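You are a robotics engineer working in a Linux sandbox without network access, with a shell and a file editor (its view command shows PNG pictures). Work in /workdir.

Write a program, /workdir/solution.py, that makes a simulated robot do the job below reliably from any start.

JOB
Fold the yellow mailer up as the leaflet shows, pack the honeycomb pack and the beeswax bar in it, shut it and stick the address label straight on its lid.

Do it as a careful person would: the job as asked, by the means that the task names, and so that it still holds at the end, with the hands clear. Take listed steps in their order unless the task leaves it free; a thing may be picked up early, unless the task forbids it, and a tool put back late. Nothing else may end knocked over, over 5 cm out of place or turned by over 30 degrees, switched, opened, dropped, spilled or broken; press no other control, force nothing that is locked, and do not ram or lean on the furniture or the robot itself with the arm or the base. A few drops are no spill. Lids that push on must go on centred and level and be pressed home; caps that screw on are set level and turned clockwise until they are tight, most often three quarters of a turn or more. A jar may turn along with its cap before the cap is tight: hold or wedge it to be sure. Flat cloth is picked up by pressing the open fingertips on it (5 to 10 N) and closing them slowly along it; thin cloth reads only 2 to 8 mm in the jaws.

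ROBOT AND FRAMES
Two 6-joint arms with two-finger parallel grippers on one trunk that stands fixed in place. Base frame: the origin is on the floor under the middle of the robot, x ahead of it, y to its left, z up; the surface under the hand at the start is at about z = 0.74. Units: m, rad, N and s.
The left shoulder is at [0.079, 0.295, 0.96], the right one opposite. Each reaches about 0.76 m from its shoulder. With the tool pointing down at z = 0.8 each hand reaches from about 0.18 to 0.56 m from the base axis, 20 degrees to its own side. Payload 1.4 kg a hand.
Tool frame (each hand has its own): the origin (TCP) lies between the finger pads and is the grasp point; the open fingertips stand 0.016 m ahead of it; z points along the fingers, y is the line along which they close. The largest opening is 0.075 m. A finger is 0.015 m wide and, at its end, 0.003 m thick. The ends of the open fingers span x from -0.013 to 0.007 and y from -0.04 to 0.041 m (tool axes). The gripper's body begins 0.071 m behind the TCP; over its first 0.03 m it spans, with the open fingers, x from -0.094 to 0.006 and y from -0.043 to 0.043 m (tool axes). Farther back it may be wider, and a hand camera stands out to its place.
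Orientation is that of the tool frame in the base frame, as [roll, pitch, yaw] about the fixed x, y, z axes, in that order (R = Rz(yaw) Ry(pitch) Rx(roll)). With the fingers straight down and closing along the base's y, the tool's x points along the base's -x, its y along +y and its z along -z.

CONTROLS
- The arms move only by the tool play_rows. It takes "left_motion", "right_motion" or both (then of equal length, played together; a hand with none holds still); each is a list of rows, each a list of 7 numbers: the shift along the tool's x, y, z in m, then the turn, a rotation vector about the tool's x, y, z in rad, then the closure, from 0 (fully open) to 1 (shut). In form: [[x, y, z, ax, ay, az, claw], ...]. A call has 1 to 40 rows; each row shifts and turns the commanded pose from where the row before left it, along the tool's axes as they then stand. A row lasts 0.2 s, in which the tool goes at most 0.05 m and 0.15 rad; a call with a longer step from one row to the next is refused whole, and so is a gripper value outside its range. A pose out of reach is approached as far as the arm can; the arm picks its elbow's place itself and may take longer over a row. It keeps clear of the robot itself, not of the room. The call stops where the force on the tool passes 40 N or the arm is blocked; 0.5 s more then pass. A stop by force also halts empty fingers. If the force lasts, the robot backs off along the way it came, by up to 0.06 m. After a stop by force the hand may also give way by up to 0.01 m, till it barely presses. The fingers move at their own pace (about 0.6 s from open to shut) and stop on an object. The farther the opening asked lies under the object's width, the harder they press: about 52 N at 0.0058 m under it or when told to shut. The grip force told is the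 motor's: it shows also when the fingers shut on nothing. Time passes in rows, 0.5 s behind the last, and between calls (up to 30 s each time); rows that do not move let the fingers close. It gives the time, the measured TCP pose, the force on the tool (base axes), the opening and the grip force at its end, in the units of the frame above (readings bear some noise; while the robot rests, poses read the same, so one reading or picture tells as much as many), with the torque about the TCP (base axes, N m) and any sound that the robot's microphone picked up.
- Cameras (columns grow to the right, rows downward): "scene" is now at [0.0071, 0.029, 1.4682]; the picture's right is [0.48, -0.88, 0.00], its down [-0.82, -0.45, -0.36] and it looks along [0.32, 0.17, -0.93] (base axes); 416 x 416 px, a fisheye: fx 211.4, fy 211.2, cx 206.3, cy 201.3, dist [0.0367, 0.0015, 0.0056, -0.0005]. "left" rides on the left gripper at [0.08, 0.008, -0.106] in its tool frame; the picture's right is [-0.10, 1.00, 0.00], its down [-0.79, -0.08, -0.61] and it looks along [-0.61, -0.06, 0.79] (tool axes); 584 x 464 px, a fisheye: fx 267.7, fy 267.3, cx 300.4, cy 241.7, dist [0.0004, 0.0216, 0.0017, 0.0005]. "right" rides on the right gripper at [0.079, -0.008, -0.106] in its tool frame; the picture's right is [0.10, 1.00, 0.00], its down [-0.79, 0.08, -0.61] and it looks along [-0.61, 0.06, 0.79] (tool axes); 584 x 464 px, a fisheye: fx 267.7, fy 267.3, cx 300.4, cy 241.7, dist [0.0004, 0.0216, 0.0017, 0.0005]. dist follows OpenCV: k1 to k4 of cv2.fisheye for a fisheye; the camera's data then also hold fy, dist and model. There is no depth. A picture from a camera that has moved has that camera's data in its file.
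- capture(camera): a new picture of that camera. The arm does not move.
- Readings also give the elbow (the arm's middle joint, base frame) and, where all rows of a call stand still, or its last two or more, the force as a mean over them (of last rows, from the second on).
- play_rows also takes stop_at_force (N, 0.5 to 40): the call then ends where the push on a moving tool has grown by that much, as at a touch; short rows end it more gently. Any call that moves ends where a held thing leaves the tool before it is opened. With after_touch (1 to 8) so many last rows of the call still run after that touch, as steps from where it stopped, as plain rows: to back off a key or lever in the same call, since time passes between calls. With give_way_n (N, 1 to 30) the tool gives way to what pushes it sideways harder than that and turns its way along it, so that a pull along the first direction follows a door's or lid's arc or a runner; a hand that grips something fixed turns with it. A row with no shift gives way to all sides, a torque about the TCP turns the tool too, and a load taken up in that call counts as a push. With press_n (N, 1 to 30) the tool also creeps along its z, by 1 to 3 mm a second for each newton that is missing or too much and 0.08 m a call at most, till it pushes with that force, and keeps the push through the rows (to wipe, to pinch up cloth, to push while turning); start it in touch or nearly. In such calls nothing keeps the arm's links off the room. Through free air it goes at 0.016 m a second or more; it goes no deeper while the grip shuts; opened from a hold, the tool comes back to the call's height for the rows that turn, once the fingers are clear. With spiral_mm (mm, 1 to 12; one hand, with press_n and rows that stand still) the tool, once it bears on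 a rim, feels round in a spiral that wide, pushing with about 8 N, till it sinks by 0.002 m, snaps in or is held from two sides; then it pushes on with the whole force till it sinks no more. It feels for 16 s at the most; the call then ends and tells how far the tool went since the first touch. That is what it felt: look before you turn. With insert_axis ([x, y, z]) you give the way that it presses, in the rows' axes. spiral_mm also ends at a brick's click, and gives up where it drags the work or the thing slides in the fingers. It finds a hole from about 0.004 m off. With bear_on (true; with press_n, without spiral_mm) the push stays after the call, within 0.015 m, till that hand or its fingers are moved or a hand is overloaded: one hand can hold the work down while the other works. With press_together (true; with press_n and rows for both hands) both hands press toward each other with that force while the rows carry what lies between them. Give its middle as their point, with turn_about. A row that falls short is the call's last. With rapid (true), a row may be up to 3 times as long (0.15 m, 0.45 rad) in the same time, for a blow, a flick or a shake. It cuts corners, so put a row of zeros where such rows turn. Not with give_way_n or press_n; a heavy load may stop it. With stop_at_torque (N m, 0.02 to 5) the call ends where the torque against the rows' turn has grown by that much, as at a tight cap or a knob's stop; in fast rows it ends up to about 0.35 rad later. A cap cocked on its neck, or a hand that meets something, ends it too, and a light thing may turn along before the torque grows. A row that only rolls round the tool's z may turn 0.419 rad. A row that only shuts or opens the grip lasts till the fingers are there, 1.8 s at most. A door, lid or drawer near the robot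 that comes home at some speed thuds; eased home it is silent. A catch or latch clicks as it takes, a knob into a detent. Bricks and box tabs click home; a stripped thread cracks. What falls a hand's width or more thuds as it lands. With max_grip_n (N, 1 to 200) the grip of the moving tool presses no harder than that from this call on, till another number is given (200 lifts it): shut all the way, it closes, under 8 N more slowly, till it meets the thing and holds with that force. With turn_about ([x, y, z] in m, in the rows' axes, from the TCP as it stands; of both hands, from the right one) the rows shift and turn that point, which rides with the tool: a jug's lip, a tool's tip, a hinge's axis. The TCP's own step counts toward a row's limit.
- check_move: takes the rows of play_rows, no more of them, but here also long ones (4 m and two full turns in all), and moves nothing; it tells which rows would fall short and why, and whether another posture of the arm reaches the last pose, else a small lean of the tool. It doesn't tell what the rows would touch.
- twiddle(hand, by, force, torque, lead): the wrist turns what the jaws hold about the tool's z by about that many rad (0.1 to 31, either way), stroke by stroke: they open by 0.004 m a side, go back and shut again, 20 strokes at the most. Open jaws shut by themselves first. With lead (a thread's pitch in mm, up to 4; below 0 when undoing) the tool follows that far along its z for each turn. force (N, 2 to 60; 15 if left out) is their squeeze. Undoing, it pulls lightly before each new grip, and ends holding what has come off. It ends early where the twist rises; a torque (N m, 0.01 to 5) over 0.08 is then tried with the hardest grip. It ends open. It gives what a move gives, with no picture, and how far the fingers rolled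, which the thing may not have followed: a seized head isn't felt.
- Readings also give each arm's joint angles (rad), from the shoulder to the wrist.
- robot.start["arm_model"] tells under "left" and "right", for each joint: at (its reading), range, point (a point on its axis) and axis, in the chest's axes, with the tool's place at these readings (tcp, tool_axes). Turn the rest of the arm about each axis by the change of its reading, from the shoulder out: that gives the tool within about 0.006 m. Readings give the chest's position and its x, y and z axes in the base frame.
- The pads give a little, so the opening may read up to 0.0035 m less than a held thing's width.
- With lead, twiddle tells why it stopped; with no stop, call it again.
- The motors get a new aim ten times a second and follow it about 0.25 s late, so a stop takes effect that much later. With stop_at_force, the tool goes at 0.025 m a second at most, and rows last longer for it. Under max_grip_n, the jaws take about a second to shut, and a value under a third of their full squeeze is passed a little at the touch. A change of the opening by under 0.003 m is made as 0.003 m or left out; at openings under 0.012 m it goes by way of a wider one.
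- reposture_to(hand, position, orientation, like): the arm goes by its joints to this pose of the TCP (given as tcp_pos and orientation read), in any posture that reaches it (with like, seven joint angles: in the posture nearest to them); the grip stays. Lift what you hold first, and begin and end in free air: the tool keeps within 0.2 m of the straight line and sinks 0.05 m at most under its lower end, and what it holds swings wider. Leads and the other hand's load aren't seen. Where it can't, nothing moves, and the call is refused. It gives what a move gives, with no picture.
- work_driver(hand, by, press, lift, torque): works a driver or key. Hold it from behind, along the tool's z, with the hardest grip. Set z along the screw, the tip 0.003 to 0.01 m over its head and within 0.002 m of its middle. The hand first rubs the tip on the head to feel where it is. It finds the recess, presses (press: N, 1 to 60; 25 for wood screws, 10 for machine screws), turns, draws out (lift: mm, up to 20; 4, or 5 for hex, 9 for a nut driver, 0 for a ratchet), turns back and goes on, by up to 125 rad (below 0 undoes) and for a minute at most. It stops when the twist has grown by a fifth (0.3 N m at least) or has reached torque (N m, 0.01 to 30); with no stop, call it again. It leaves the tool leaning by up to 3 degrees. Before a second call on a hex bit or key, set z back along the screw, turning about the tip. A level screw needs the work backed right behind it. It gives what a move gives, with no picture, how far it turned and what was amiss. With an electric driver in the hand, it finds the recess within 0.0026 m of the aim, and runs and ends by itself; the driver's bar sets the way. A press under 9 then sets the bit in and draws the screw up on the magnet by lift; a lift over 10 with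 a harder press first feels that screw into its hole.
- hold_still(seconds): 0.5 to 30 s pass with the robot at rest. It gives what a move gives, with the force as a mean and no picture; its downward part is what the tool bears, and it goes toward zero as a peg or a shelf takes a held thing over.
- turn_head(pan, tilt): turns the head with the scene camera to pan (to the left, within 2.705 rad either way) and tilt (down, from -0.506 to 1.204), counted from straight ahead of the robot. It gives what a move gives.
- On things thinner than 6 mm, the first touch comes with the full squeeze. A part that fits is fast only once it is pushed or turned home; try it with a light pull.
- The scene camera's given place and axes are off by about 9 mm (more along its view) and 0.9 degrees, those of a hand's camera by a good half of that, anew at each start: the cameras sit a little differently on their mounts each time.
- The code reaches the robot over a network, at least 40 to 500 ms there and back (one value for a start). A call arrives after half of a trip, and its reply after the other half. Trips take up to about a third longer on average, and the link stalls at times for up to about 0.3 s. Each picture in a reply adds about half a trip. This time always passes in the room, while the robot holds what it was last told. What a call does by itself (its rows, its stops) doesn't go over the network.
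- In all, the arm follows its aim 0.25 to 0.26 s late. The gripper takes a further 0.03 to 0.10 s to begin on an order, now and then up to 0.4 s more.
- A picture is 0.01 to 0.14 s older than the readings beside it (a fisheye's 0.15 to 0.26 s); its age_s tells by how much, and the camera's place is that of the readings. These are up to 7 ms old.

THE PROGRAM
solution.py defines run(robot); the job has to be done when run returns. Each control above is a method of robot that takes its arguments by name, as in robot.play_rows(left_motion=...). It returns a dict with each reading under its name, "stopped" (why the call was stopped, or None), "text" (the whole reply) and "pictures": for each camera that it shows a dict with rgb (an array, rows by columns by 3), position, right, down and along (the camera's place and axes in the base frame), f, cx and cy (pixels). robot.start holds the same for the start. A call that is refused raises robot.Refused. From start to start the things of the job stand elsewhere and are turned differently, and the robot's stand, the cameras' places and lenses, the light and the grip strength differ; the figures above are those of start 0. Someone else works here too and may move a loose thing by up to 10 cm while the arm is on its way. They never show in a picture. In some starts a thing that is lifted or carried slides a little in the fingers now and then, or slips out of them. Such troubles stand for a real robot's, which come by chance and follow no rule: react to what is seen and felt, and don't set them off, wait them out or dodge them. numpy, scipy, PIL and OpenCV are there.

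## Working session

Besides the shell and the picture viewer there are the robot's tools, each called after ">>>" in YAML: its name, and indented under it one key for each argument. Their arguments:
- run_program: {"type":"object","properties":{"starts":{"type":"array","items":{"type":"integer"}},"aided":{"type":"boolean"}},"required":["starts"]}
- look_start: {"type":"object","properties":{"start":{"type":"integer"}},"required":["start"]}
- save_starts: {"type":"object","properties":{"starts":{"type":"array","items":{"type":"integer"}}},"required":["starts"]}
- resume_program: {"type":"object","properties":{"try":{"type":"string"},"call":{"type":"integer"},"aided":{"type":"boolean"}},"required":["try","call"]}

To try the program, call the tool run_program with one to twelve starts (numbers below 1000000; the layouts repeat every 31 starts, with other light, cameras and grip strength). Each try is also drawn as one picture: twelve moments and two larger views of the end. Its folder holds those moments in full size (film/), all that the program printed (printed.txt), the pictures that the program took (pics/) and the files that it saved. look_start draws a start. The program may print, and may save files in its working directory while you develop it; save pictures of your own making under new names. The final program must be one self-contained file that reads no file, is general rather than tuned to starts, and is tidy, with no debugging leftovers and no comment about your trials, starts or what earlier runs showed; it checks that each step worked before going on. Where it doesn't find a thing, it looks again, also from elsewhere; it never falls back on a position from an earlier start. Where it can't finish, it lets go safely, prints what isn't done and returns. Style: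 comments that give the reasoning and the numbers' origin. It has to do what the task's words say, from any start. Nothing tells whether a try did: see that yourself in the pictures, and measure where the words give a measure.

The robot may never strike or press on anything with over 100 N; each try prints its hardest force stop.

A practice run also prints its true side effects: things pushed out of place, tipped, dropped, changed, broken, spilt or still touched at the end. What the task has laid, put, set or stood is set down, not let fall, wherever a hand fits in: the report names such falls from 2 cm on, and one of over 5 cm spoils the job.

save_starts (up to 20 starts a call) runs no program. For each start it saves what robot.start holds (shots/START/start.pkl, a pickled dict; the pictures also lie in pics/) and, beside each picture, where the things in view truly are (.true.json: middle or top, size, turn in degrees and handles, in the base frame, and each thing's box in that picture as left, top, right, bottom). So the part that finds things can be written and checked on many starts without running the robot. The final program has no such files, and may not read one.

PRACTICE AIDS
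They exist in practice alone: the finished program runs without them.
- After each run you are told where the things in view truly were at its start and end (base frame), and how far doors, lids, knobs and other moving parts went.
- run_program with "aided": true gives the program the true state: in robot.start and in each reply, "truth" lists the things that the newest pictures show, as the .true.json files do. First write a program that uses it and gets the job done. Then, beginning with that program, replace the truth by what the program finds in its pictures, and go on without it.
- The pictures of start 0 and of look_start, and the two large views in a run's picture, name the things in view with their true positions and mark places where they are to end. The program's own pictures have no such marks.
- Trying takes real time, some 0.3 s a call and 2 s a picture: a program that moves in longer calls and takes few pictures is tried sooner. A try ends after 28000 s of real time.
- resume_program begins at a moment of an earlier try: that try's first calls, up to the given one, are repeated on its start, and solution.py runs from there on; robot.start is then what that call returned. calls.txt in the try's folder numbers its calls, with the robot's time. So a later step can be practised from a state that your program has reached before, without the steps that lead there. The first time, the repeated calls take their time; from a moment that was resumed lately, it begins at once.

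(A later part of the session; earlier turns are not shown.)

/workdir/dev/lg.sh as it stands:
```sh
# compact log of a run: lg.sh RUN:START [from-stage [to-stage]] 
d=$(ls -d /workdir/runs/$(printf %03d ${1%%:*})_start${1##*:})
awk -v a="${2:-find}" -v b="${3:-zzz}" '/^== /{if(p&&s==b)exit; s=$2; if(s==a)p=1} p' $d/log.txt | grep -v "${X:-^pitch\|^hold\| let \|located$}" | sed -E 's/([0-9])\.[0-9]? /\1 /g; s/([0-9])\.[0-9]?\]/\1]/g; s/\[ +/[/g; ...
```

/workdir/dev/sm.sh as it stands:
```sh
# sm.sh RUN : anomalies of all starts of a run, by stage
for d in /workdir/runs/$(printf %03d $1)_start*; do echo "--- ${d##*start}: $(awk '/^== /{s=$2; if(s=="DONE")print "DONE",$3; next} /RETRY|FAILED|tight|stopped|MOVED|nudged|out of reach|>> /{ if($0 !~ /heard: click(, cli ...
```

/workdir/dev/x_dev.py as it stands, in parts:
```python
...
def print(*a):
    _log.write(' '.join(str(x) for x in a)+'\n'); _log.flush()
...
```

```bash
cd /workdir/dev; W=220 ./lg.sh 61:11 lr lr | head -70
```

```text
== lr 581 212 604
154 touch r:[19 -0 1] lag[-0 -0 7] F[0 -3 10] w0 g44
155 press r:[19 -1 0] lag[-0 -1 -0] F[0 -1 21] w0 g44
158 touch l:[-224 -9 -0] lag[0 -2 7] F[-0 -0 17]
159 pushed l:[-215 -9 2] lag[1 -2 0] F[-7 5 1] w30 g4 r:[15 -1 0] lag[-4 -1 0] F[9 -3 20] w0 g44
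160 cracked l:[-197 -8 49] lag[-2 -1 -7] F[-3 -0 0] w30 g2 Lo=2 Lt=30 Li=16
 look (419,-90,-91) err(0.5,1.0,-0.2) found0.94 moved(-1,-1,0)
168 pinched r:[94 91 38] lag[-0 -1 1] F[0 -0 0] w2 g57 M(-2,-0,-0)
169 up r:[94 67 48] lag[0 -2 -0] F[-1 3 5] w2 g57 M(-2,0,-0) back=29
172 pinched l:[-96 68 49] lag[-1 -1 -0] F[-3 -4 0] w2 g57 M(-2,0,-1) Lbe=90
176 up l:[-95 41 45] lag[-0 -3 -3] F[1 1 6] w2 g56 M(-2,-0,-0) back=59
179 pinched r:[95 44 51] lag[0 -0 2] F[1 -4 0] w1 g58 M(-2,-0,-0)
183 up r:[96 20 36] lag[1 -2 0] F[-0 0 6] w1 g57 M(-2,0,-0) back=89
184 bear r:[93 18 34] lag[-0 -4 -1] F[3 -3 13] w2 g57 M(-2,1,-0)
 look (421,-88,-91) err(-0.4,0.6,-0.2) found0.75 moved(-2,1,-0)
stopped: stopped in row 7 (left hand): the force on the tool passed its limit at 40 N (the readings are from after the stop); the commanded pose is now the measured one []
190 touch l:[-225 -10 8] lag[-0 -0 -0] F[-0 0 -1] Rbe=92
191 under l:[-218 -14 5] lag[-6 -0 -3] F[-5 -2 0] Lt=7
192 (178, 47) l:[-189 -12 42] lag[-11 1 -5] F[-5 0 0] M(9,2,1) back=90 Lt=32 Li=16 Rbe=94
193 (79, 73) l:[-81 -11 73] lag[-2 2 0] F[-2 0 3] M(12,2,0) Lo=49 Lt=90 Li=12
stopped: stopped in row 12 (left hand): the force on the tool passed its limit at 46 N (the readings are from after the stop); the commanded pose is now the measured one []
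197 (73, 15) l:[-65 1 58] lag[-1 -0 -0] F[-1 -2 4] w40 g4 M(27,6,-2) Lfe=142 Lbe=93 Lo=76 Lt=29 Li=87 Rbe=96
stopped: stopped in row 11 (left hand): the force on the tool passed its limit at 45 N (the readings are from after the stop); the commanded pose is now the measured one []
201 shut l:[-66 6 58] lag[-2 0 -0] F[-0 0 4] w33 g4 M(26,7,-2) Lfe=130 Lo=80 Lt=25 Li=91
stopped: stopped in row 12 (left hand): the force on the tool passed its limit at 41 N (the readings are from after the stop); the commanded pose is now the measured one []
205 shut l:[-69 9 57] lag[-3 -0 -0] F[-0 0 2] w29 g1 M(14,8,-2) Lfe=93 Lo=90 Lt=37 Li=79 Rbe=93
206 shut l:[-89 -8 12] lag[5 5 4] F[4 3 4] w8 g57 M(8,7,-1) Lfe=90 Lbe=90 Lt=69 Li=111
208 wiped l:[-91 -3 4] lag[2 10 0] F[1 -4 7] w9 g5 M(7,7,-2) Lt=70 Li=110
 states [5 -55 332 228 111 -80]
 look (425,-91,-92) err(-0.0,-0.3,0.2) found0.88 moved(3,4,-0) Lo52/64
RETRY None {'back': 46, 'left outer': 52, 'left top': 42, 'left inner': 66}
218 pinched r:[94 55 51] lag[0 -1 1] F[0 -3 0] w2 g57 M(-3,1,-1) back=46 Lo=64 Lt=35 Li=66 Rbe=90
219 up r:[95 20 34] lag[0 -2 -1] F[0 0 5] w2 g57 M(-4,2,-2) tilt1 back=89
220 bear r:[93 18 32] lag[-1 -4 -3] F[1 -3 13] w2 g57 M(-4,2,-2)
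 look (427,-87,-93) err(0.7,0.9,0.2) found0.73 moved(-4,2,-2) Lo52/64
223 touch l:[-227 -14 2] lag[1 -0 8] F[-13 -9 22] w0 g40 Lo=51 Lt=32
224 under l:[-213 -18 7] lag[-1 -4 -0] F[0 -0 -1] w0 g41
225 (178, 47) l:[-178 -15 45] lag[-0 -1 -1] F[0 0 -2] w0 g40
226 (79, 73) l:[-91 -7 67] lag[-12 6 -5] F[-12 -5 7] w50 g2 M(11,4,-2) Lfe=78 Lo=25 Lt=82 Li=43 Rbe=92
227 (73, 15) l:[-69 -10 17] lag[3 3 2] F[0 0 3] M(9,3,-1) Lfe=94 Lbe=94 Lo=22 Lt=70 Li=105
228 shut l:[-89 -10 13] lag[5 3 3] F[4 2 4] w2 g57 M(9,3,-1) Lfe=90 Lo=18 Lt=69 Li=109
 states [5 13 396 327 210 18]
 look (428,-93,-94) err(-0.7,0.5,-0.1) found0.86 moved(5,0,-1) Lo52/33
RETRY None {'back': 46, 'left outer': 52, 'left top': 42, 'left inner': 66}
237 pinched r:[95 56 52] lag[0 -0 1] F[0 -0 1] w2 g57 back=46 Lfe=91 Lo=33 Lt=40 Li=70 Rbe=90
238 up r:[95 21 35] lag[1 -2 -0] F[0 -0 6] w2 g57 M(-2,1,-1) back=89
239 bear r:[94 19 33] lag[-0 -3 -2] F[1 -3 13] w2 g57 M(-2,1,-0)
 look (430,-91,-94) err(-2.5,1.2,-0.2) found0.75 moved(-2,1,-0) Lo52/33
242 touch l:[-227 -15 1] lag[1 -1 8] F[-13 -11 22] w0 g43 M(2,-1,0) Lt=36 Li=66
243 under l:[-212 -16 6] lag[-0 -2 -1] F[0 0 -2] w0 g43 M(2,-1,0)
244 (178, 47) l:[-177 -15 46] lag[0 -1 -1] F[-0 0 -2] w0 g43 M(2,-1,0)
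245 (79, 73) l:[-81 -13 73] lag[-2 0 0] F[-2 -2 3] M(5,1,-0) Lfe=97 Lbe=98 Lo=24 Lt=64 Li=80
246 (73, 15) l:[-68 -11 18] lag[4 2 3] F[1 1 1] M(5,1,-0) Lfe=95 Lbe=95 Lt=67 Li=107
247 shut l:[-90 -12 13] lag[3 1 3] F[4 1 5] w2 g57 M(6,1,0) Lfe=91 Lbe=93 Lo=16 Lt=65
 states [5 -10 359 323 206 15]
 look (431,-91,-95) err(-0.9,-0.1,0.1) found0.85 moved(2,-0,-1) Lo52/19
RETRY None {'back': 46, 'left outer': 52, 'left top': 42, 'left inner': 66}
256 pinched r:[93 57 52] lag[-1 0 1] F[0 -2 1] w2 g57 M(-4,1,-1) back=46 Lo=19 Lt=36 Li=66
257 up r:[93 21 35] lag[-0 -1 -0] F[-1 2 4] w2 g57 M(-5,2,-1) tilt1 back=89 Rbe=89
258 bear r:[92 18 33] lag[-2 -4 -1] F[2 0 7] w2 g57 M(-5,2,-1)
 look (434,-85,-96) err(-2.3,0.7,0.0) found0.73 moved(-5,2,-1) Lo52/19
261 touch l:[-227 -15 1] lag[1 -1 8] F[-11 -10 21] w0 g43 M(2,-1,-0)
262 under l:[-212 -16 5] lag[-0 -2 -2] F[-0 1 -1] w0 g43 M(2,-1,-0)
263 (178, 47) l:[-177 -15 46] lag[0 -1 -1] F[-0 -0 -3] w0 g43 M(2,-1,-0)
264 (79, 73) l:[-80 -15 72] lag[-1 -1 -0] F[-2 -1 3] M(2,-1,-0) Lfe=94 Lbe=95 Lo=22 Lt=60 Li=88
265 (73, 15) l:[-69 -10 17] lag[3 3 2] F[1 -0 2] M(2,-1,-0) Lbe=93 Lo=11 Li=98
266 shut l:[-91 -11 13] lag[2 2 3] F[3 2 5] w1 g57 M(4,-2,0) Lfe=91 Lbe=92 Lo=17 Lt=36 Li=66 Rbe=91
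 states [5 -12 354 323 206 15]
 look (430,-87,-96) err(-1.3,0.7,-0.3) found0.82 moved(4,-4,0) Lo52/17 Lt42/32
RETRY None {'back': 46, 'left outer': 52, 'left top': 42, 'left inner': 66}
```

```bash
cd /workdir; grep -l MOVED runs/*/log.txt | wc -l; grep -H MOVED runs/0[4-6]*/log.txt | cut -c1-170 | awk -F: '{c[$1]++; if(c[$1]<=2) print}' | tail -30
```

```text
17
runs/051_start5/log.txt:  MOVED pack [0.394, 0.107, 0.756] 178.0 -> [0.402, 0.105, 0.756] 174.0 0
runs/051_start5/log.txt:  MOVED bar [0.397, 0.036, 0.753] 178.0 -> [0.401, 0.033, 0.753] 175.0 0
runs/053_start5/log.txt:  MOVED pack [0.389, 0.106, 0.756] 179.0 -> [0.352, 0.108, 0.756] -174.0 0
runs/053_start5/log.txt:  MOVED bar [0.394, 0.035, 0.753] -180.0 -> [0.365, 0.038, 0.753] -174.0 0
runs/054_start5/log.txt:  MOVED pack [0.392, 0.106, 0.756] 179.0 -> [0.351, 0.111, 0.756] -175.0 0
runs/054_start5/log.txt:  MOVED bar [0.396, 0.035, 0.753] 179.0 -> [0.365, 0.041, 0.753] -174.0 0
runs/056_start5/log.txt:  MOVED pack [0.391, 0.106, 0.756] 179.0 -> [0.367, 0.11, 0.756] -175.0 0
runs/056_start5/log.txt:  MOVED bar [0.396, 0.035, 0.753] 179.0 -> [0.379, 0.039, 0.753] -174.0 0
runs/057_start5/log.txt:  MOVED pack [0.393, 0.106, 0.756] 178.0 -> [0.403, 0.103, 0.756] 174.0 0
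runs/057_start5/log.txt:  MOVED bar [0.397, 0.035, 0.753] 178.0 -> [0.401, 0.031, 0.753] 174.0 0
runs/058_start5/log.txt:  MOVED pack [0.392, 0.102, 0.756] 178.0 -> [0.391, 0.097, 0.756] 178.0 0
runs/058_start5/log.txt:  MOVED bar [0.396, 0.031, 0.753] 179.0 -> [0.395, 0.025, 0.753] 179.0 0
runs/060_start10/log.txt:  MOVED pack [np.float64(0.3875), np.float64(0.1039), 0.761] -0.9 -> [np.float64(0.3875), np.float64(0.1039), 0.756] -0.9 0
runs/060_start10/log.txt:  MOVED pack [np.float64(0.3915), np.float64(0.1079), 0.756] 1.1 -> [np.float64(0.3845), np.float64(0.11), 0.756] 0.1 0
runs/060_start19/log.txt:  MOVED pack [np.float64(0.3882), np.float64(0.3331), 0.753] -113.6 -> [np.float64(0.4811), np.float64(0.2953), 0.753] -112.6 0
runs/060_start19/log.txt:  MOVED pack [np.float64(0.4811), np.float64(0.2953), 0.753] -112.6 -> [np.float64(0.4248), np.float64(0.349), 0.753] -112.6 0
runs/060_start2/log.txt:  MOVED bar [np.float64(0.6621), np.float64(0.2251), 0.75] -118.4 -> [np.float64(0.5511), np.float64(0.2279), 0.75] -118.4 0
runs/060_start2/log.txt:  MOVED pack [np.float64(0.4678), np.float64(0.3531), 0.753] -30.4 -> [np.float64(0.4184), np.float64(0.3976), 0.753] -34.4 0
runs/060_start3/log.txt:  MOVED bar [np.float64(0.4185), np.float64(0.032), 0.757] -1.6 -> [np.float64(0.4185), np.float64(0.032), 0.753] -1.6 0
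runs/060_start3/log.txt:  MOVED pack [np.float64(0.4171), np.float64(0.101), 0.756] -1.6 -> [np.float64(0.4211), np.float64(0.101), 0.757] -1.6 0
runs/061_start1/log.txt:  MOVED bar [np.float64(0.2243), np.float64(0.3259), 0.75] 5.0 -> [np.float64(0.3113), np.float64(0.3778), 0.75] 5.0 0
runs/061_start1/log.txt:  MOVED bar [np.float64(0.3113), np.float64(0.3778), 0.75] 5.0 -> [np.float64(0.4004), np.float64(0.4267), 0.75] 5.0 0
runs/061_start11/log.txt:  MOVED bar [np.float64(0.4262), np.float64(0.0974), 0.75] 24.4 -> [np.float64(0.4037), np.float64(0.1713), 0.75] 39.4 0
runs/061_start16/log.txt:  MOVED bar [np.float64(0.5854), np.float64(0.3479), 0.75] -78.6 -> [np.float64(0.4764), np.float64(0.3451), 0.75] -78.6 0
runs/061_start16/log.txt:  MOVED pack [np.float64(0.3999), np.float64(0.1126), 0.756] -2.6 -> [np.float64(0.3919), np.float64(0.1156), 0.756] -2.6 0
runs/061_start2/log.txt:  MOVED bar [np.float64(0.6629), np.float64(0.2274), 0.75] -118.4 -> [np.float64(0.5509), np.float64(0.2301), 0.75] -118.4 0
runs/061_start22/log.txt:  MOVED pack [np.float64(0.2894), np.float64(0.4002), 0.753] -153.4 -> [np.float64(0.3747), np.float64(0.4546), 0.753] -153.4 0
runs/061_start22/log.txt:  MOVED pack [np.float64(0.3875), np.float64(0.1066), 0.756] -180.4 -> [np.float64(0.3904), np.float64(0.1025), 0.757] 178.6 0
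runs/061_start27/log.txt:  MOVED bar [np.float64(0.3819), np.float64(0.0246), 0.753] -1.4 -> [np.float64(0.3859), np.float64(0.0257), 0.753] -1.4 0
runs/061_start27/log.txt:  MOVED pack [np.float64(0.3888), np.float64(0.0988), 0.756] -2.4 -> [np.float64(0.3786), np.float64(0.1035), 0.756] -2.4 0
```

```bash
cd /workdir; grep -h " touch " runs/06[01]*/log.txt | python3 -c "
import sys,re,numpy as np
A=[]
for l in sys.stdin:
    m=re.search(r'lag\[(.*?)\] F\[(.*?)\]',l); A.append([float(x) for x in (m[1]+' '+m[2]).split()])
A=np.array(A); print(len(A)); print(np.percentile(A[:,2],[0,5,25,50,75,95,100]),np.percentile(A[:,5],[0,5,25,50,75,95,100]))
"; grep -h " pinched \| taken \| over " runs/06[01]*/log.txt | python3 -c "
import sys,re,numpy as np
A=[]
for l in sys.stdin:
    m=re.search(r'lag\[(.*?)\] F\[(.*?)\]',l); A.append([float(x) for x in (m[1]+' '+m[2]).split()])
A=np.array(A); print(len(A)); print(np.percentile(A[:,2],[0,5,25,50,75,95,100]),np.percentile(A[:,5],[0,5,25,50,75,95,100]))
"; ls runs/061_start25; cat runs/061_start25/printed.txt | tail -20
```

```text
317
[0.  3.9 4.9 5.7 6.7 8.3 9.5] [-1.9  3.1  5.5  8.  11.9 21.7 29.5]
204
[-7.8   -3.055 -1.025  0.1    1.2    3.085  6.9  ] [-3.6   -0.8    0.3    0.7    1.3    2.385  3.5  ]
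calls.txt
film
film.png
log.txt
pics
plan.pkl
printed.txt
rec.pkl
solution.py
state_bring.pkl
state_close.pkl
state_end.pkl
state_find.pkl
state_front.pkl
state_label.pkl
state_lbe.pkl
state_lfe.pkl
state_lr.pkl
state_lw.pkl
state_pack.pkl
state_rbe.pkl
state_rfe.pkl
state_rr.pkl
state_rw.pkl
state_tuck.pkl
views.pkl
```

```bash
cd /workdir/dev; W=150 ./sm.sh 60; W=150 ./sm.sh 61
```

```text
--- 10: rfe:tight left 0.6;rr:RETRY None {'right outer': 0, 'right top': 0, 'right inner': 0};pack:tight left 0.78;pack:tight left 0.72;pack: MOVED pack [(0.3875), (0.1039), 0.761] -0.9 -> [(0.3875), (0.1039), 0.756] -0.9 0;close: MOVED pack [(0.3915), (0.1079), 0.756] 1.1 -> [(0.3845), (0.11), 0.756] 0.1 0;close: MOVED bar [(0.3923), (0.0348), 0.753] 1.1 -> [(0.3843), (0.037), 0.753] 1.1 0;close:RETRY the lid has sprung up again ();DONE 1279.6;
--- 19: rfe:tight left 0.67;lr: MOVED pack [(0.3882), (0.3331), 0.753] -113.6 -> [(0.4811), (0.2953), 0.753] -112.6 0;pack:tight left 0.78;pack:tight left 0.3;pack: MOVED pack [(0.4811), (0.2953), 0.753] -112.6 -> [(0.4248), (0.349), 0.753] -112.6 0;pack:230 nudged l:[-278.5 30.5 47.6] lag[ 1.4 -0.8 -4.4] F[-0. -0.3 -1.4] w0.0 g45 M(-1,-3,1);pack:tight left 0.72;DONE 1080.7;
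--- 2: bring:tight left 0.3;bring: MOVED bar [(0.6621), (0.2251), 0.75] -118.4 -> [(0.5511), (0.2279), 0.75] -118.4 0;bring:27 nudged l:[ -12.5 -186.5 42.9] lag[-1.4 -0.6 -2.1] F[-1.2 -0.4 -1.7] w0.0 g44;bring: MOVED pack [(0.4678), (0.3531), 0.753] -30.4 -> [(0.4184), (0.3976), 0.753] -34.4 0;rfe:tight left 0.63;lr: >> stopped in row 10 (left hand): the held thing left the tool; the commanded pose is now the measured one;lr: (left hand): the held thing left the tool; the commanded pose is now the measured one [];rr:RETRY None {'right outer': 52, 'right top': 42, 'right inner': 66};rr:RETRY the mailer is not where it was {'right outer': 52, 'right top': 42, 'right inner': 66};rr:FAILED Unfinished(Upset('the mailer is not where it was'));
--- 27: rfe:tight left 0.61;rr:RETRY None {'right outer': 0, 'right top': 0, 'right inner': 0};pack:tight left 0.78;pack:tight left 0.72;label:RETRY the label is not in the hand;label:FAILED Unfinished('the label could not be taken');
--- 3: rfe:tight left 0.6;rr:RETRY None {'right outer': 0, 'right top': 0, 'right inner': 0};pack:tight left 0.78;pack: MOVED bar [(0.4185), (0.032), 0.757] -1.6 -> [(0.4185), (0.032), 0.753] -1.6 0;pack:tight left 0.72;lw: MOVED pack [(0.4171), (0.101), 0.756] -1.6 -> [(0.4211), (0.101), 0.757] -1.6 0;tuck:stopped: None ['left hand out of reach, : row 2 (row 2: joint 4 at its end (1 is at the shoulder); short by 0.005 m and 0.0 rad)'];DONE 1235.0;
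--- 7: rfe:tight left 0.6;pack:tight left 0.73;pack:tight left 0.72;DONE 1091.5;
--- 8: rfe:tight left 0.57;rr:RETRY None {'right outer': 0, 'right top': 0, 'right inner': 0};pack:tight left 0.78;pack:tight left 0.72;DONE 1387.3;
--- 1: front:tight left 0.33;rfe:tight left 0.64;pack:tight left 0.3;pack: MOVED bar [(0.2243), (0.3259), 0.75] 5.0 -> [(0.3113), (0.3778), 0.75] 5.0 0;pack:234 nudged l:[-285.1 -80.2 41.4] lag[-0.8 0.2 -3.6] F[-0.5 2.2 -1.6] w0.0 g39 M(-4,-1,-0);pack:tight left 0.3;pack: MOVED bar [(0.3113), (0.3778), 0.75] 5.0 -> [(0.4004), (0.4267), 0.75] 5.0 0;pack:239 nudged l:[-337.3 3.1 41. ] lag[-0.1 -0.8 -4. ] F[-0.8 1.9 -2.8] w0.0 g38 M(-4,-1,-0);pack:tight left 0.78;pack:tight left 0.72;pack:tight travel left 0.77 0.9;lw: MOVED pack [(0.4001), (0.1237), 0.756] 179.0 -> [(0.3911), (0.1047), 0.757] 179.0 0;lw: MOVED bar [(0.4011), (0.0507), 0.753] -1.0 -> [(0.394), (0.0327), 0.753] -1.0 0;close: MOVED pack [(0.3941), (0.1067), 0.756] 178.0 -> [(0.3861), (0.1097), 0.756] 178.0 0;close: MOVED bar [(0.395), (0.0337), 0.753] -2.0 -> [(0.387), (0.0367), 0.753] -2.0 0;label:tight right 0.37;label:tight travel right 0.19 0.23;DONE 1215.4;
--- 11: bring: MOVED bar [(0.4262), (0.0974), 0.75] 24.4 -> [(0.4037), (0.1713), 0.75] 39.4 0;lr: (left hand): the force on the tool passed its limit at 40 N ;lr: (left hand): the force on the tool passed its limit at 46 N ;lr: (left hand): the force on the tool passed its limit at 45 N ;lr: (left hand): the force on the tool passed its limit at 41 N ;lr:RETRY None {'back': 46, 'left outer': 52, 'left top': 42, 'left inner': 66};lr:FAILED Unfinished('the card springs back');
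--- 16: rfe:tight left 0.6;lr: >> stopped in row 8 (left hand): the held thing left the tool; the commanded pose is now the measured one;lr: (left hand): the held thing left the tool; the commanded pose is now the measured one [];pack:tight left 0.3;pack: MOVED bar [(0.5854), (0.3479), 0.75] -78.6 -> [(0.4764), (0.3451), 0.75] -78.6 0;pack:237 nudged l:[-267.1 68.4 44.7] lag[ 2.5 -1.1 -0.3] F[ 0. 1.6 -2. ] w0.0 g40 M(-1,-2,0);pack:tight left 0.78;pack:tight left 0.72;close: MOVED pack [(0.3999), (0.1126), 0.756] -2.6 -> [(0.3919), (0.1156), 0.756] -2.6 0;close: MOVED bar [(0.4014), (0.0396), 0.753] 178.4 -> [(0.3924), (0.0426), 0.753] 178.4 0;DONE 1172.5;
--- 2: bring:tight left 0.3;bring: MOVED bar [(0.6629), (0.2274), 0.75] -118.4 -> [(0.5509), (0.2301), 0.75] -118.4 0;bring:27 nudged l:[ -12.5 -186.4 44. ] lag[-1.2 0.1 -1. ] F[-5. 0.1 -3.2] w0.0 g43;lbe:RETRY None {'left back ear': 0};lbe:FAILED Unfinished('the card springs back');
--- 22: rfe:tight left 0.6;pack:tight left 0.78;pack:tight left 0.3;pack: MOVED pack [(0.2894), (0.4002), 0.753] -153.4 -> [(0.3747), (0.4546), 0.753] -153.4 0;pack:265 nudged l:[-385.2 -3. 49.3] lag[-0.4 1.3 -2.7] F[ 0.3 -0.4 -2.1] w0.0 g40 M(-1,-1,0);pack:tight left 0.72;lw: MOVED pack [(0.3875), (0.1066), 0.756] -180.4 -> [(0.3904), (0.1025), 0.757] 178.6 0;close: MOVED pack [(0.3914), (0.1025), 0.756] 178.6 -> [(0.3835), (0.1076), 0.756] 178.6 0;close: MOVED bar [(0.399), (0.0295), 0.753] 178.6 -> [(0.392), (0.0345), 0.753] 178.6 0;DONE 1116.7;
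--- 25: rfe:tight left 0.64;pack:tight left 0.78;pack:tight left 0.72;DONE 1205.4;
--- 27: rfe:tight left 0.6;pack:tight left 0.78;pack:tight left 0.72;rw: MOVED bar [(0.3819), (0.0246), 0.753] -1.4 -> [(0.3859), (0.0257), 0.753] -1.4 0;close: MOVED pack [(0.3888), (0.0988), 0.756] -2.4 -> [(0.3786), (0.1035), 0.756] -2.4 0;close: MOVED bar [(0.3868), (0.0267), 0.753] -2.4 -> [(0.3777), (0.0304), 0.753] -2.4 0;DONE 1215.5;
--- 30: lbe:RETRY None {'left back ear': 0};lbe:FAILED Unfinished('the card springs back');
```

```bash
cd /workdir/dev; for s in 22 1; do W=170 ./lg.sh 61:$s close close; done; W=170 ./lg.sh 61:25 label label
```

```text
== close 942 402 1042
316 touch r:[94 4 58] lag[-1 -0 6] F[4 -4 8] w0 g40
317 press r:[97 1 55] lag[1 -3 -1] F[0 2 18] w0 g40 Rt=83 Ri=96
close (-5, 25)
320 lead (29, 92) [0 0 0] l:[-9 -24 142] lag[-4 6 2] F[0 -0 5] back=91 lid=24 tuck=95
321 lead (38, 106) [2 -3 0] l:[-9 -34 121] lag[-7 4 2] F[-1 -1 5] lid=35 tuck=106
325 soft l:[-10 -28 71] lag[-5 0 0] F[-0 -0 3] w0 g40 lid=80 tuck=59
330 lead (49.199999999999996, 68) [0 0 0] l:[-8 -59 119] lag[-3 4 1] F[1 -0 2] lid=50 tuck=62
331 lead (50, 80) [2 -2 0] l:[-7 -58 109] lag[-4 3 1] F[-0 -0 3] lid=53 tuck=72
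332 lead (51, 92) [3 -2 0] l:[-8 -56 100] lag[-6 1 -1] F[-3 -4 1] lid=56 tuck=83
333 lead (52, 105) [5 -1 0] l:[-8 -47 93] lag[-8 1 -1] F[-4 -7 2] w72 g1 lid=58 tuck=102
334 lead (53, 113) [7 -1 0] l:[-8 -45 89] lag[-10 0 -1] F[-2 -2 1] w72 g2 lid=60 tuck=108
335 lead (55, 117) [9 -0 0] l:[-8 -44 84] lag[-12 -2 -1] F[-3 -8 1] w72 g2 lid=62 tuck=110
336 lead (60, 118) [11 1 0] l:[-7 -44 75] lag[-13 -2 -2] F[-1 -1 3] w72 g2 lid=67 tuck=115
337 lead (65, 119) [12 1 0] l:[-5 -43 67] lag[-13 -1 -1] F[-2 -4 2] w72 g1 lid=71 tuck=119
338 lead (69, 119) [13 1 0] l:[-2 -41 60] lag[-11 0 -1] F[-1 -2 3] w72 g2 back=88 lid=73 tuck=122
339 cupped l:[-0 -28 64] lag[-8 13 3] F[-2 -5 8] w51 g4 back=84 lid=71 tuck=132
340 down l:[-3 11 75] lag[1 10 3] F[-0 -0 2] M(0,-2,0) lid=66 tuck=104 Rt=85
 MOVED pack [(0.3914), (0.1025), 0.756] 178 -> [(0.3835), (0.1076), 0.756] 178 0
 MOVED bar [(0.399), (0.0295), 0.753] 178 -> [(0.392), (0.0345), 0.753] 178 0
343 home l:[-9 -4 56] lag[-4 2 -4] F[1 1 4] M(-5,-8,-1) back=91 lid=90 tuck=90 Ri=95
shut? 298.8239 133.16309
 look (388,75,-91) err(1.1,1.2,-0.8) found0.87 moved(-5,-8,-0) Lt90/81
346 done M(-1,-1,1)
== close 1023 391 1036
307 touch r:[94 4 57] lag[-1 -1 5] F[2 -1 7] M(-2,-1,-0)
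308 press r:[97 1 53] lag[1 -3 -2] F[1 -0 20] M(-2,-1,-0)
close (-5, 25)
311 lead (29, 92) [0 0 0] l:[-7 -33 139] lag[-2 -2 -0] F[-0 0 5] M(-2,-1,-0) back=91 lid=30 tuck=88
312 lead (38, 106) [1 1 0] l:[-7 -35 117] lag[-4 -1 -1] F[-1 -2 5] M(-2,-1,-0) lid=38 tuck=108
316 soft l:[-8 -30 70] lag[-3 -1 -0] F[-1 1 3] M(-2,-1,-0) lid=81 tuck=60
321 lead (49.199999999999996, 68) [0 0 0] l:[-6 -61 118] lag[-1 1 0] F[0 -0 2] M(-2,-1,-0) lid=50
322 lead (50, 80) [0 -0 0] l:[-6 -59 108] lag[-2 0 -0] F[-1 -2 3] M(-2,-1,-0) lid=53 tuck=73
323 lead (51, 92) [1 -0 0] l:[-6 -54 100] lag[-3 0 -0] F[0 -1 3] M(-2,-0,-0) lid=55 tuck=86
324 lead (52, 105) [2 -0 0] l:[-6 -48 92] lag[-4 -0 -2] F[-3 -7 1] w72 g1 M(-2,-0,-0) lid=57 tuck=100
325 lead (53, 113) [3 -0 0] l:[-6 -44 89] lag[-5 -0 -1] F[-0 -3 1] w72 g2 M(-2,0,-0) tuck=108
326 lead (55, 117) [4 0 0] l:[-7 -43 85] lag[-6 -2 -1] F[-2 -7 2] w72 g1 M(-2,0,-0) lid=61 tuck=111
327 lead (60, 118) [5 1 0] l:[-6 -43 77] lag[-7 -2 -0] F[-1 -3 3] w72 g2 M(-2,0,-1) lid=65 tuck=114
328 lead (65, 119) [6 1 0] l:[-6 -44 68] lag[-8 -2 -0] F[-2 -3 3] w72 g2 M(-2,0,-1) lid=70 tuck=116
329 lead (69, 119) [7 2 0] l:[-6 -44 60] lag[-8 -2 -0] F[-2 -4 2] w72 g2 M(-2,0,-1) back=89 lid=74
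330 cupped l:[-4 -33 63] lag[-7 8 1] F[-3 -5 8] w52 g13 M(-2,1,-1) back=85 tuck=128
331 down l:[-5 5 73] lag[-0 5 1] F[-1 -1 2] M(-2,-1,-0) lid=72 tuck=102 Ri=97
 MOVED pack [(0.3941), (0.1067), 0.756] 178 -> [(0.3861), (0.1097), 0.756] 178 0
 MOVED bar [(0.395), (0.0337), 0.753] -2 -> [(0.387), (0.0367), 0.753] -2 0
334 home l:[-10 -11 55] lag[-5 -4 -5] F[-0 0 4] M(-6,-8,-1) back=91 lid=91 tuck=89
shut? 286.40143 116.900444
 look (387,80,-91) err(2.4,2.5,-0.0) found0.86 moved(-5,-8,-1)
337 done M(-2,-2,0)
== label 1114 475 1172
 look (388,94,-91) err(-0.8,0.9,-0.0) found0.90 moved(0,-1,-0) Lt90/81 Li90/99
 spot scene feeder (529,-285,63) score0.63 found1.00 err(4.4,-2.8,-0.4)
 spot scene label (485,-262,63) score0.85 found1.00 err(-0.8,-0.1,-0.1)
peel 1 45
 spot right label (487,-263,243) score0.84 found0.86 err(0.4,-1.0,0.1)
379 shut r:[347 87 87] lag[0 0 -1] F[0 -0 0] w0 g2
380 peeled r:[341 78 161] lag[-1 0 -3] F[0 0 -2] w0 g2
 held [7 61 -0 3] found0.84 [399 66 856] ([(0.4015), (0.0727), 0.856], (-91.8), 44)
383 laid r:[12 -20 70] lag[-1 -0 -0] F[-0 -0 2] w0 g3
385 touch l:[30 25 59] lag[9 1 6] F[-0 0 5]
386 press l:[26 21 57] lag[5 -2 -0] F[0 -2 12]
388 back r:[12 -56 72] lag[-0 -0 -3] F[-4 2 -2] M(1,-1,-0)
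391 touch l:[28 11 59] lag[7 1 6] F[0 0 5] M(1,-1,-0)
392 press l:[24 8 57] lag[3 -1 -0] F[0 -0 11] M(1,-1,-0)
394 touch l:[28 -2 58] lag[7 0 5] F[0 0 5] M(1,-2,-0)
395 press l:[25 -6 56] lag[4 -3 -0] F[0 1 10] M(1,-2,-0)
397 touch l:[28 -13 57] lag[7 1 4] F[0 -1 4] M(1,-2,-0)
398 press l:[25 -17 56] lag[4 -2 -0] F[0 -0 9] M(1,-2,-0)
400 touch l:[28 -24 57] lag[7 1 4] F[-0 0 4] M(1,-2,-0)
401 press l:[26 -27 55] lag[5 -1 -0] F[-0 -1 13] M(1,-2,-0)
403 touch l:[27 -34 56] lag[6 0 3] F[0 0 3] M(1,-2,-0)
404 press l:[26 -36 55] lag[5 -1 -0] F[0 1 12] M(1,-2,-0)
406 touch l:[30 35 60] lag[9 0 7] F[-0 0 6] M(1,-2,-0)
407 press l:[27 33 58] lag[6 -1 -0] F[0 2 10] M(1,-2,-0)
 look (387,95,-92) err(-1.0,1.4,0.3) found0.88 moved(1,-2,-1) Lt90/81 Li90/99
 spot scene label (390,82,-91) score0.75 found1.00 err(-0.9,0.7,-0.2)
409 done M(1,-1,-0)
```

```bash
cd /workdir; for f in runs/05[09]*/log.txt runs/06*/log.txt; do awk -v f=$f '/^== /{s=$2;n=0} /look .*moved/{n++; match($0,/moved\([^)]*\)/); t=substr($0,RSTART+6,RLENGTH-7); split(t,a,","); if((a[1]^2+a[2]^2>400) && !(s=="find"&&n==1)) print f,s,n,t}' $f; done | head -40; grep -H " cal " runs/06*/log.txt | awk '{print $1,$3,$5,$7}' | tr '\n' ';' | sed 's/runs\///g;s/\/log.txt//g'
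```

```text
runs/050_start6/log.txt bring 2 21,10,10
runs/050_start6/log.txt bring 4 61,61,34
runs/050_start6/log.txt bring 6 36,27,12
runs/050_start6/log.txt bring 8 29,21,6
runs/050_start6/log.txt bring 10 18,11,14
runs/059_start0/log.txt bring 1 -70,15,-20
runs/059_start0/log.txt lr 4 -14,35,-2
runs/059_start0/log.txt lr 6 -6,28,-1
runs/059_start0/log.txt lr 8 -8,26,-3
runs/059_start1/log.txt find 2 -19,-16,-0
runs/059_start1/log.txt find 3 -19,-16,-0
runs/059_start19/log.txt lr 4 -31,32,-0
runs/059_start19/log.txt lr 6 -25,24,0
runs/059_start22/log.txt pack 1 -28,-3,0
runs/059_start22/log.txt pack 2 -35,1,1
runs/059_start22/log.txt pack 3 -35,1,0
runs/059_start22/log.txt pack 4 -35,1,0
runs/059_start3/log.txt find 2 -30,-2,-0
runs/059_start3/log.txt find 3 -27,-2,0
runs/059_start8/log.txt bring 1 -13,16,-9
runs/059_start8/log.txt bring 4 -21,-39,-17
runs/059_start8/log.txt bring 6 -26,-27,-16
runs/059_start8/log.txt bring 8 -26,-28,-15
runs/059_start8/log.txt bring 10 -26,-25,-16
runs/059_start8/log.txt bring 12 -26,-24,-16
runs/059_start8/log.txt bring 14 -26,-23,-17
runs/059_start8/log.txt bring 16 -26,-23,-16
runs/059_start8/log.txt bring 18 -26,-23,-16
runs/059_start8/log.txt bring 20 -26,-23,-16
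runs/059_start8/log.txt bring 22 -26,-22,-17
runs/059_start8/log.txt bring 24 -26,-22,-17
runs/060_start2/log.txt find 2 -3,24,-1
runs/060_start2/log.txt find 3 -3,24,-1
runs/060_start2/log.txt rr 2 21,-0,-1
runs/060_start2/log.txt rr 3 -25,2,1
runs/060_start27/log.txt bring 2 25,11,16
runs/060_start3/log.txt find 2 -30,-2,-0
runs/060_start3/log.txt find 3 -27,-2,0
runs/060_start7/log.txt find 2 -3,-21,-1
runs/060_start7/log.txt find 3 -4,-21,-1
060_start10: 19 0.52 0.86;060_start10: 34 0.56 0.95;060_start19: 19 0.57 0.96;060_start19: 34 0.7 1.52;060_start2: 18 0.54 0.79;060_start2: 33 0.75 1.32;060_start27: 17 0.53 0.88;060_start27: 32 0.64 1.2;060_start3: 18 0.48 0.84;060_start3: 33 0.64 1.1;060_start7: 18 0.53 0.9;060_start7: 33 0.79 1.39;060_start8: 19 0.53 0.9;060_start8: 34 0.64 1.04;061_start1: 19 0.56 0.93;061_start1: 34 0.62 1.11;061_start11: 19 0.55 0.92;061_start11: 34 0.65 1.09;061_start16: 19 0.57 0.93;061_start16: 34 0.6 1.14;061_start2: 18 0.59 0.79;061_start2: 33 0.77 1.32;061_start22: 19 0.55 0.83;061_start22: 34 0.59 1.46;061_start25: 17 0.41 0.64;061_start25: 32 0.47 0.69;061_start27: 17 0.52 0.87;061_start27: 32 0.68 1.32;061_start30: 18 0.65 0.94;061_start30: 33 0.64 1.15;
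```

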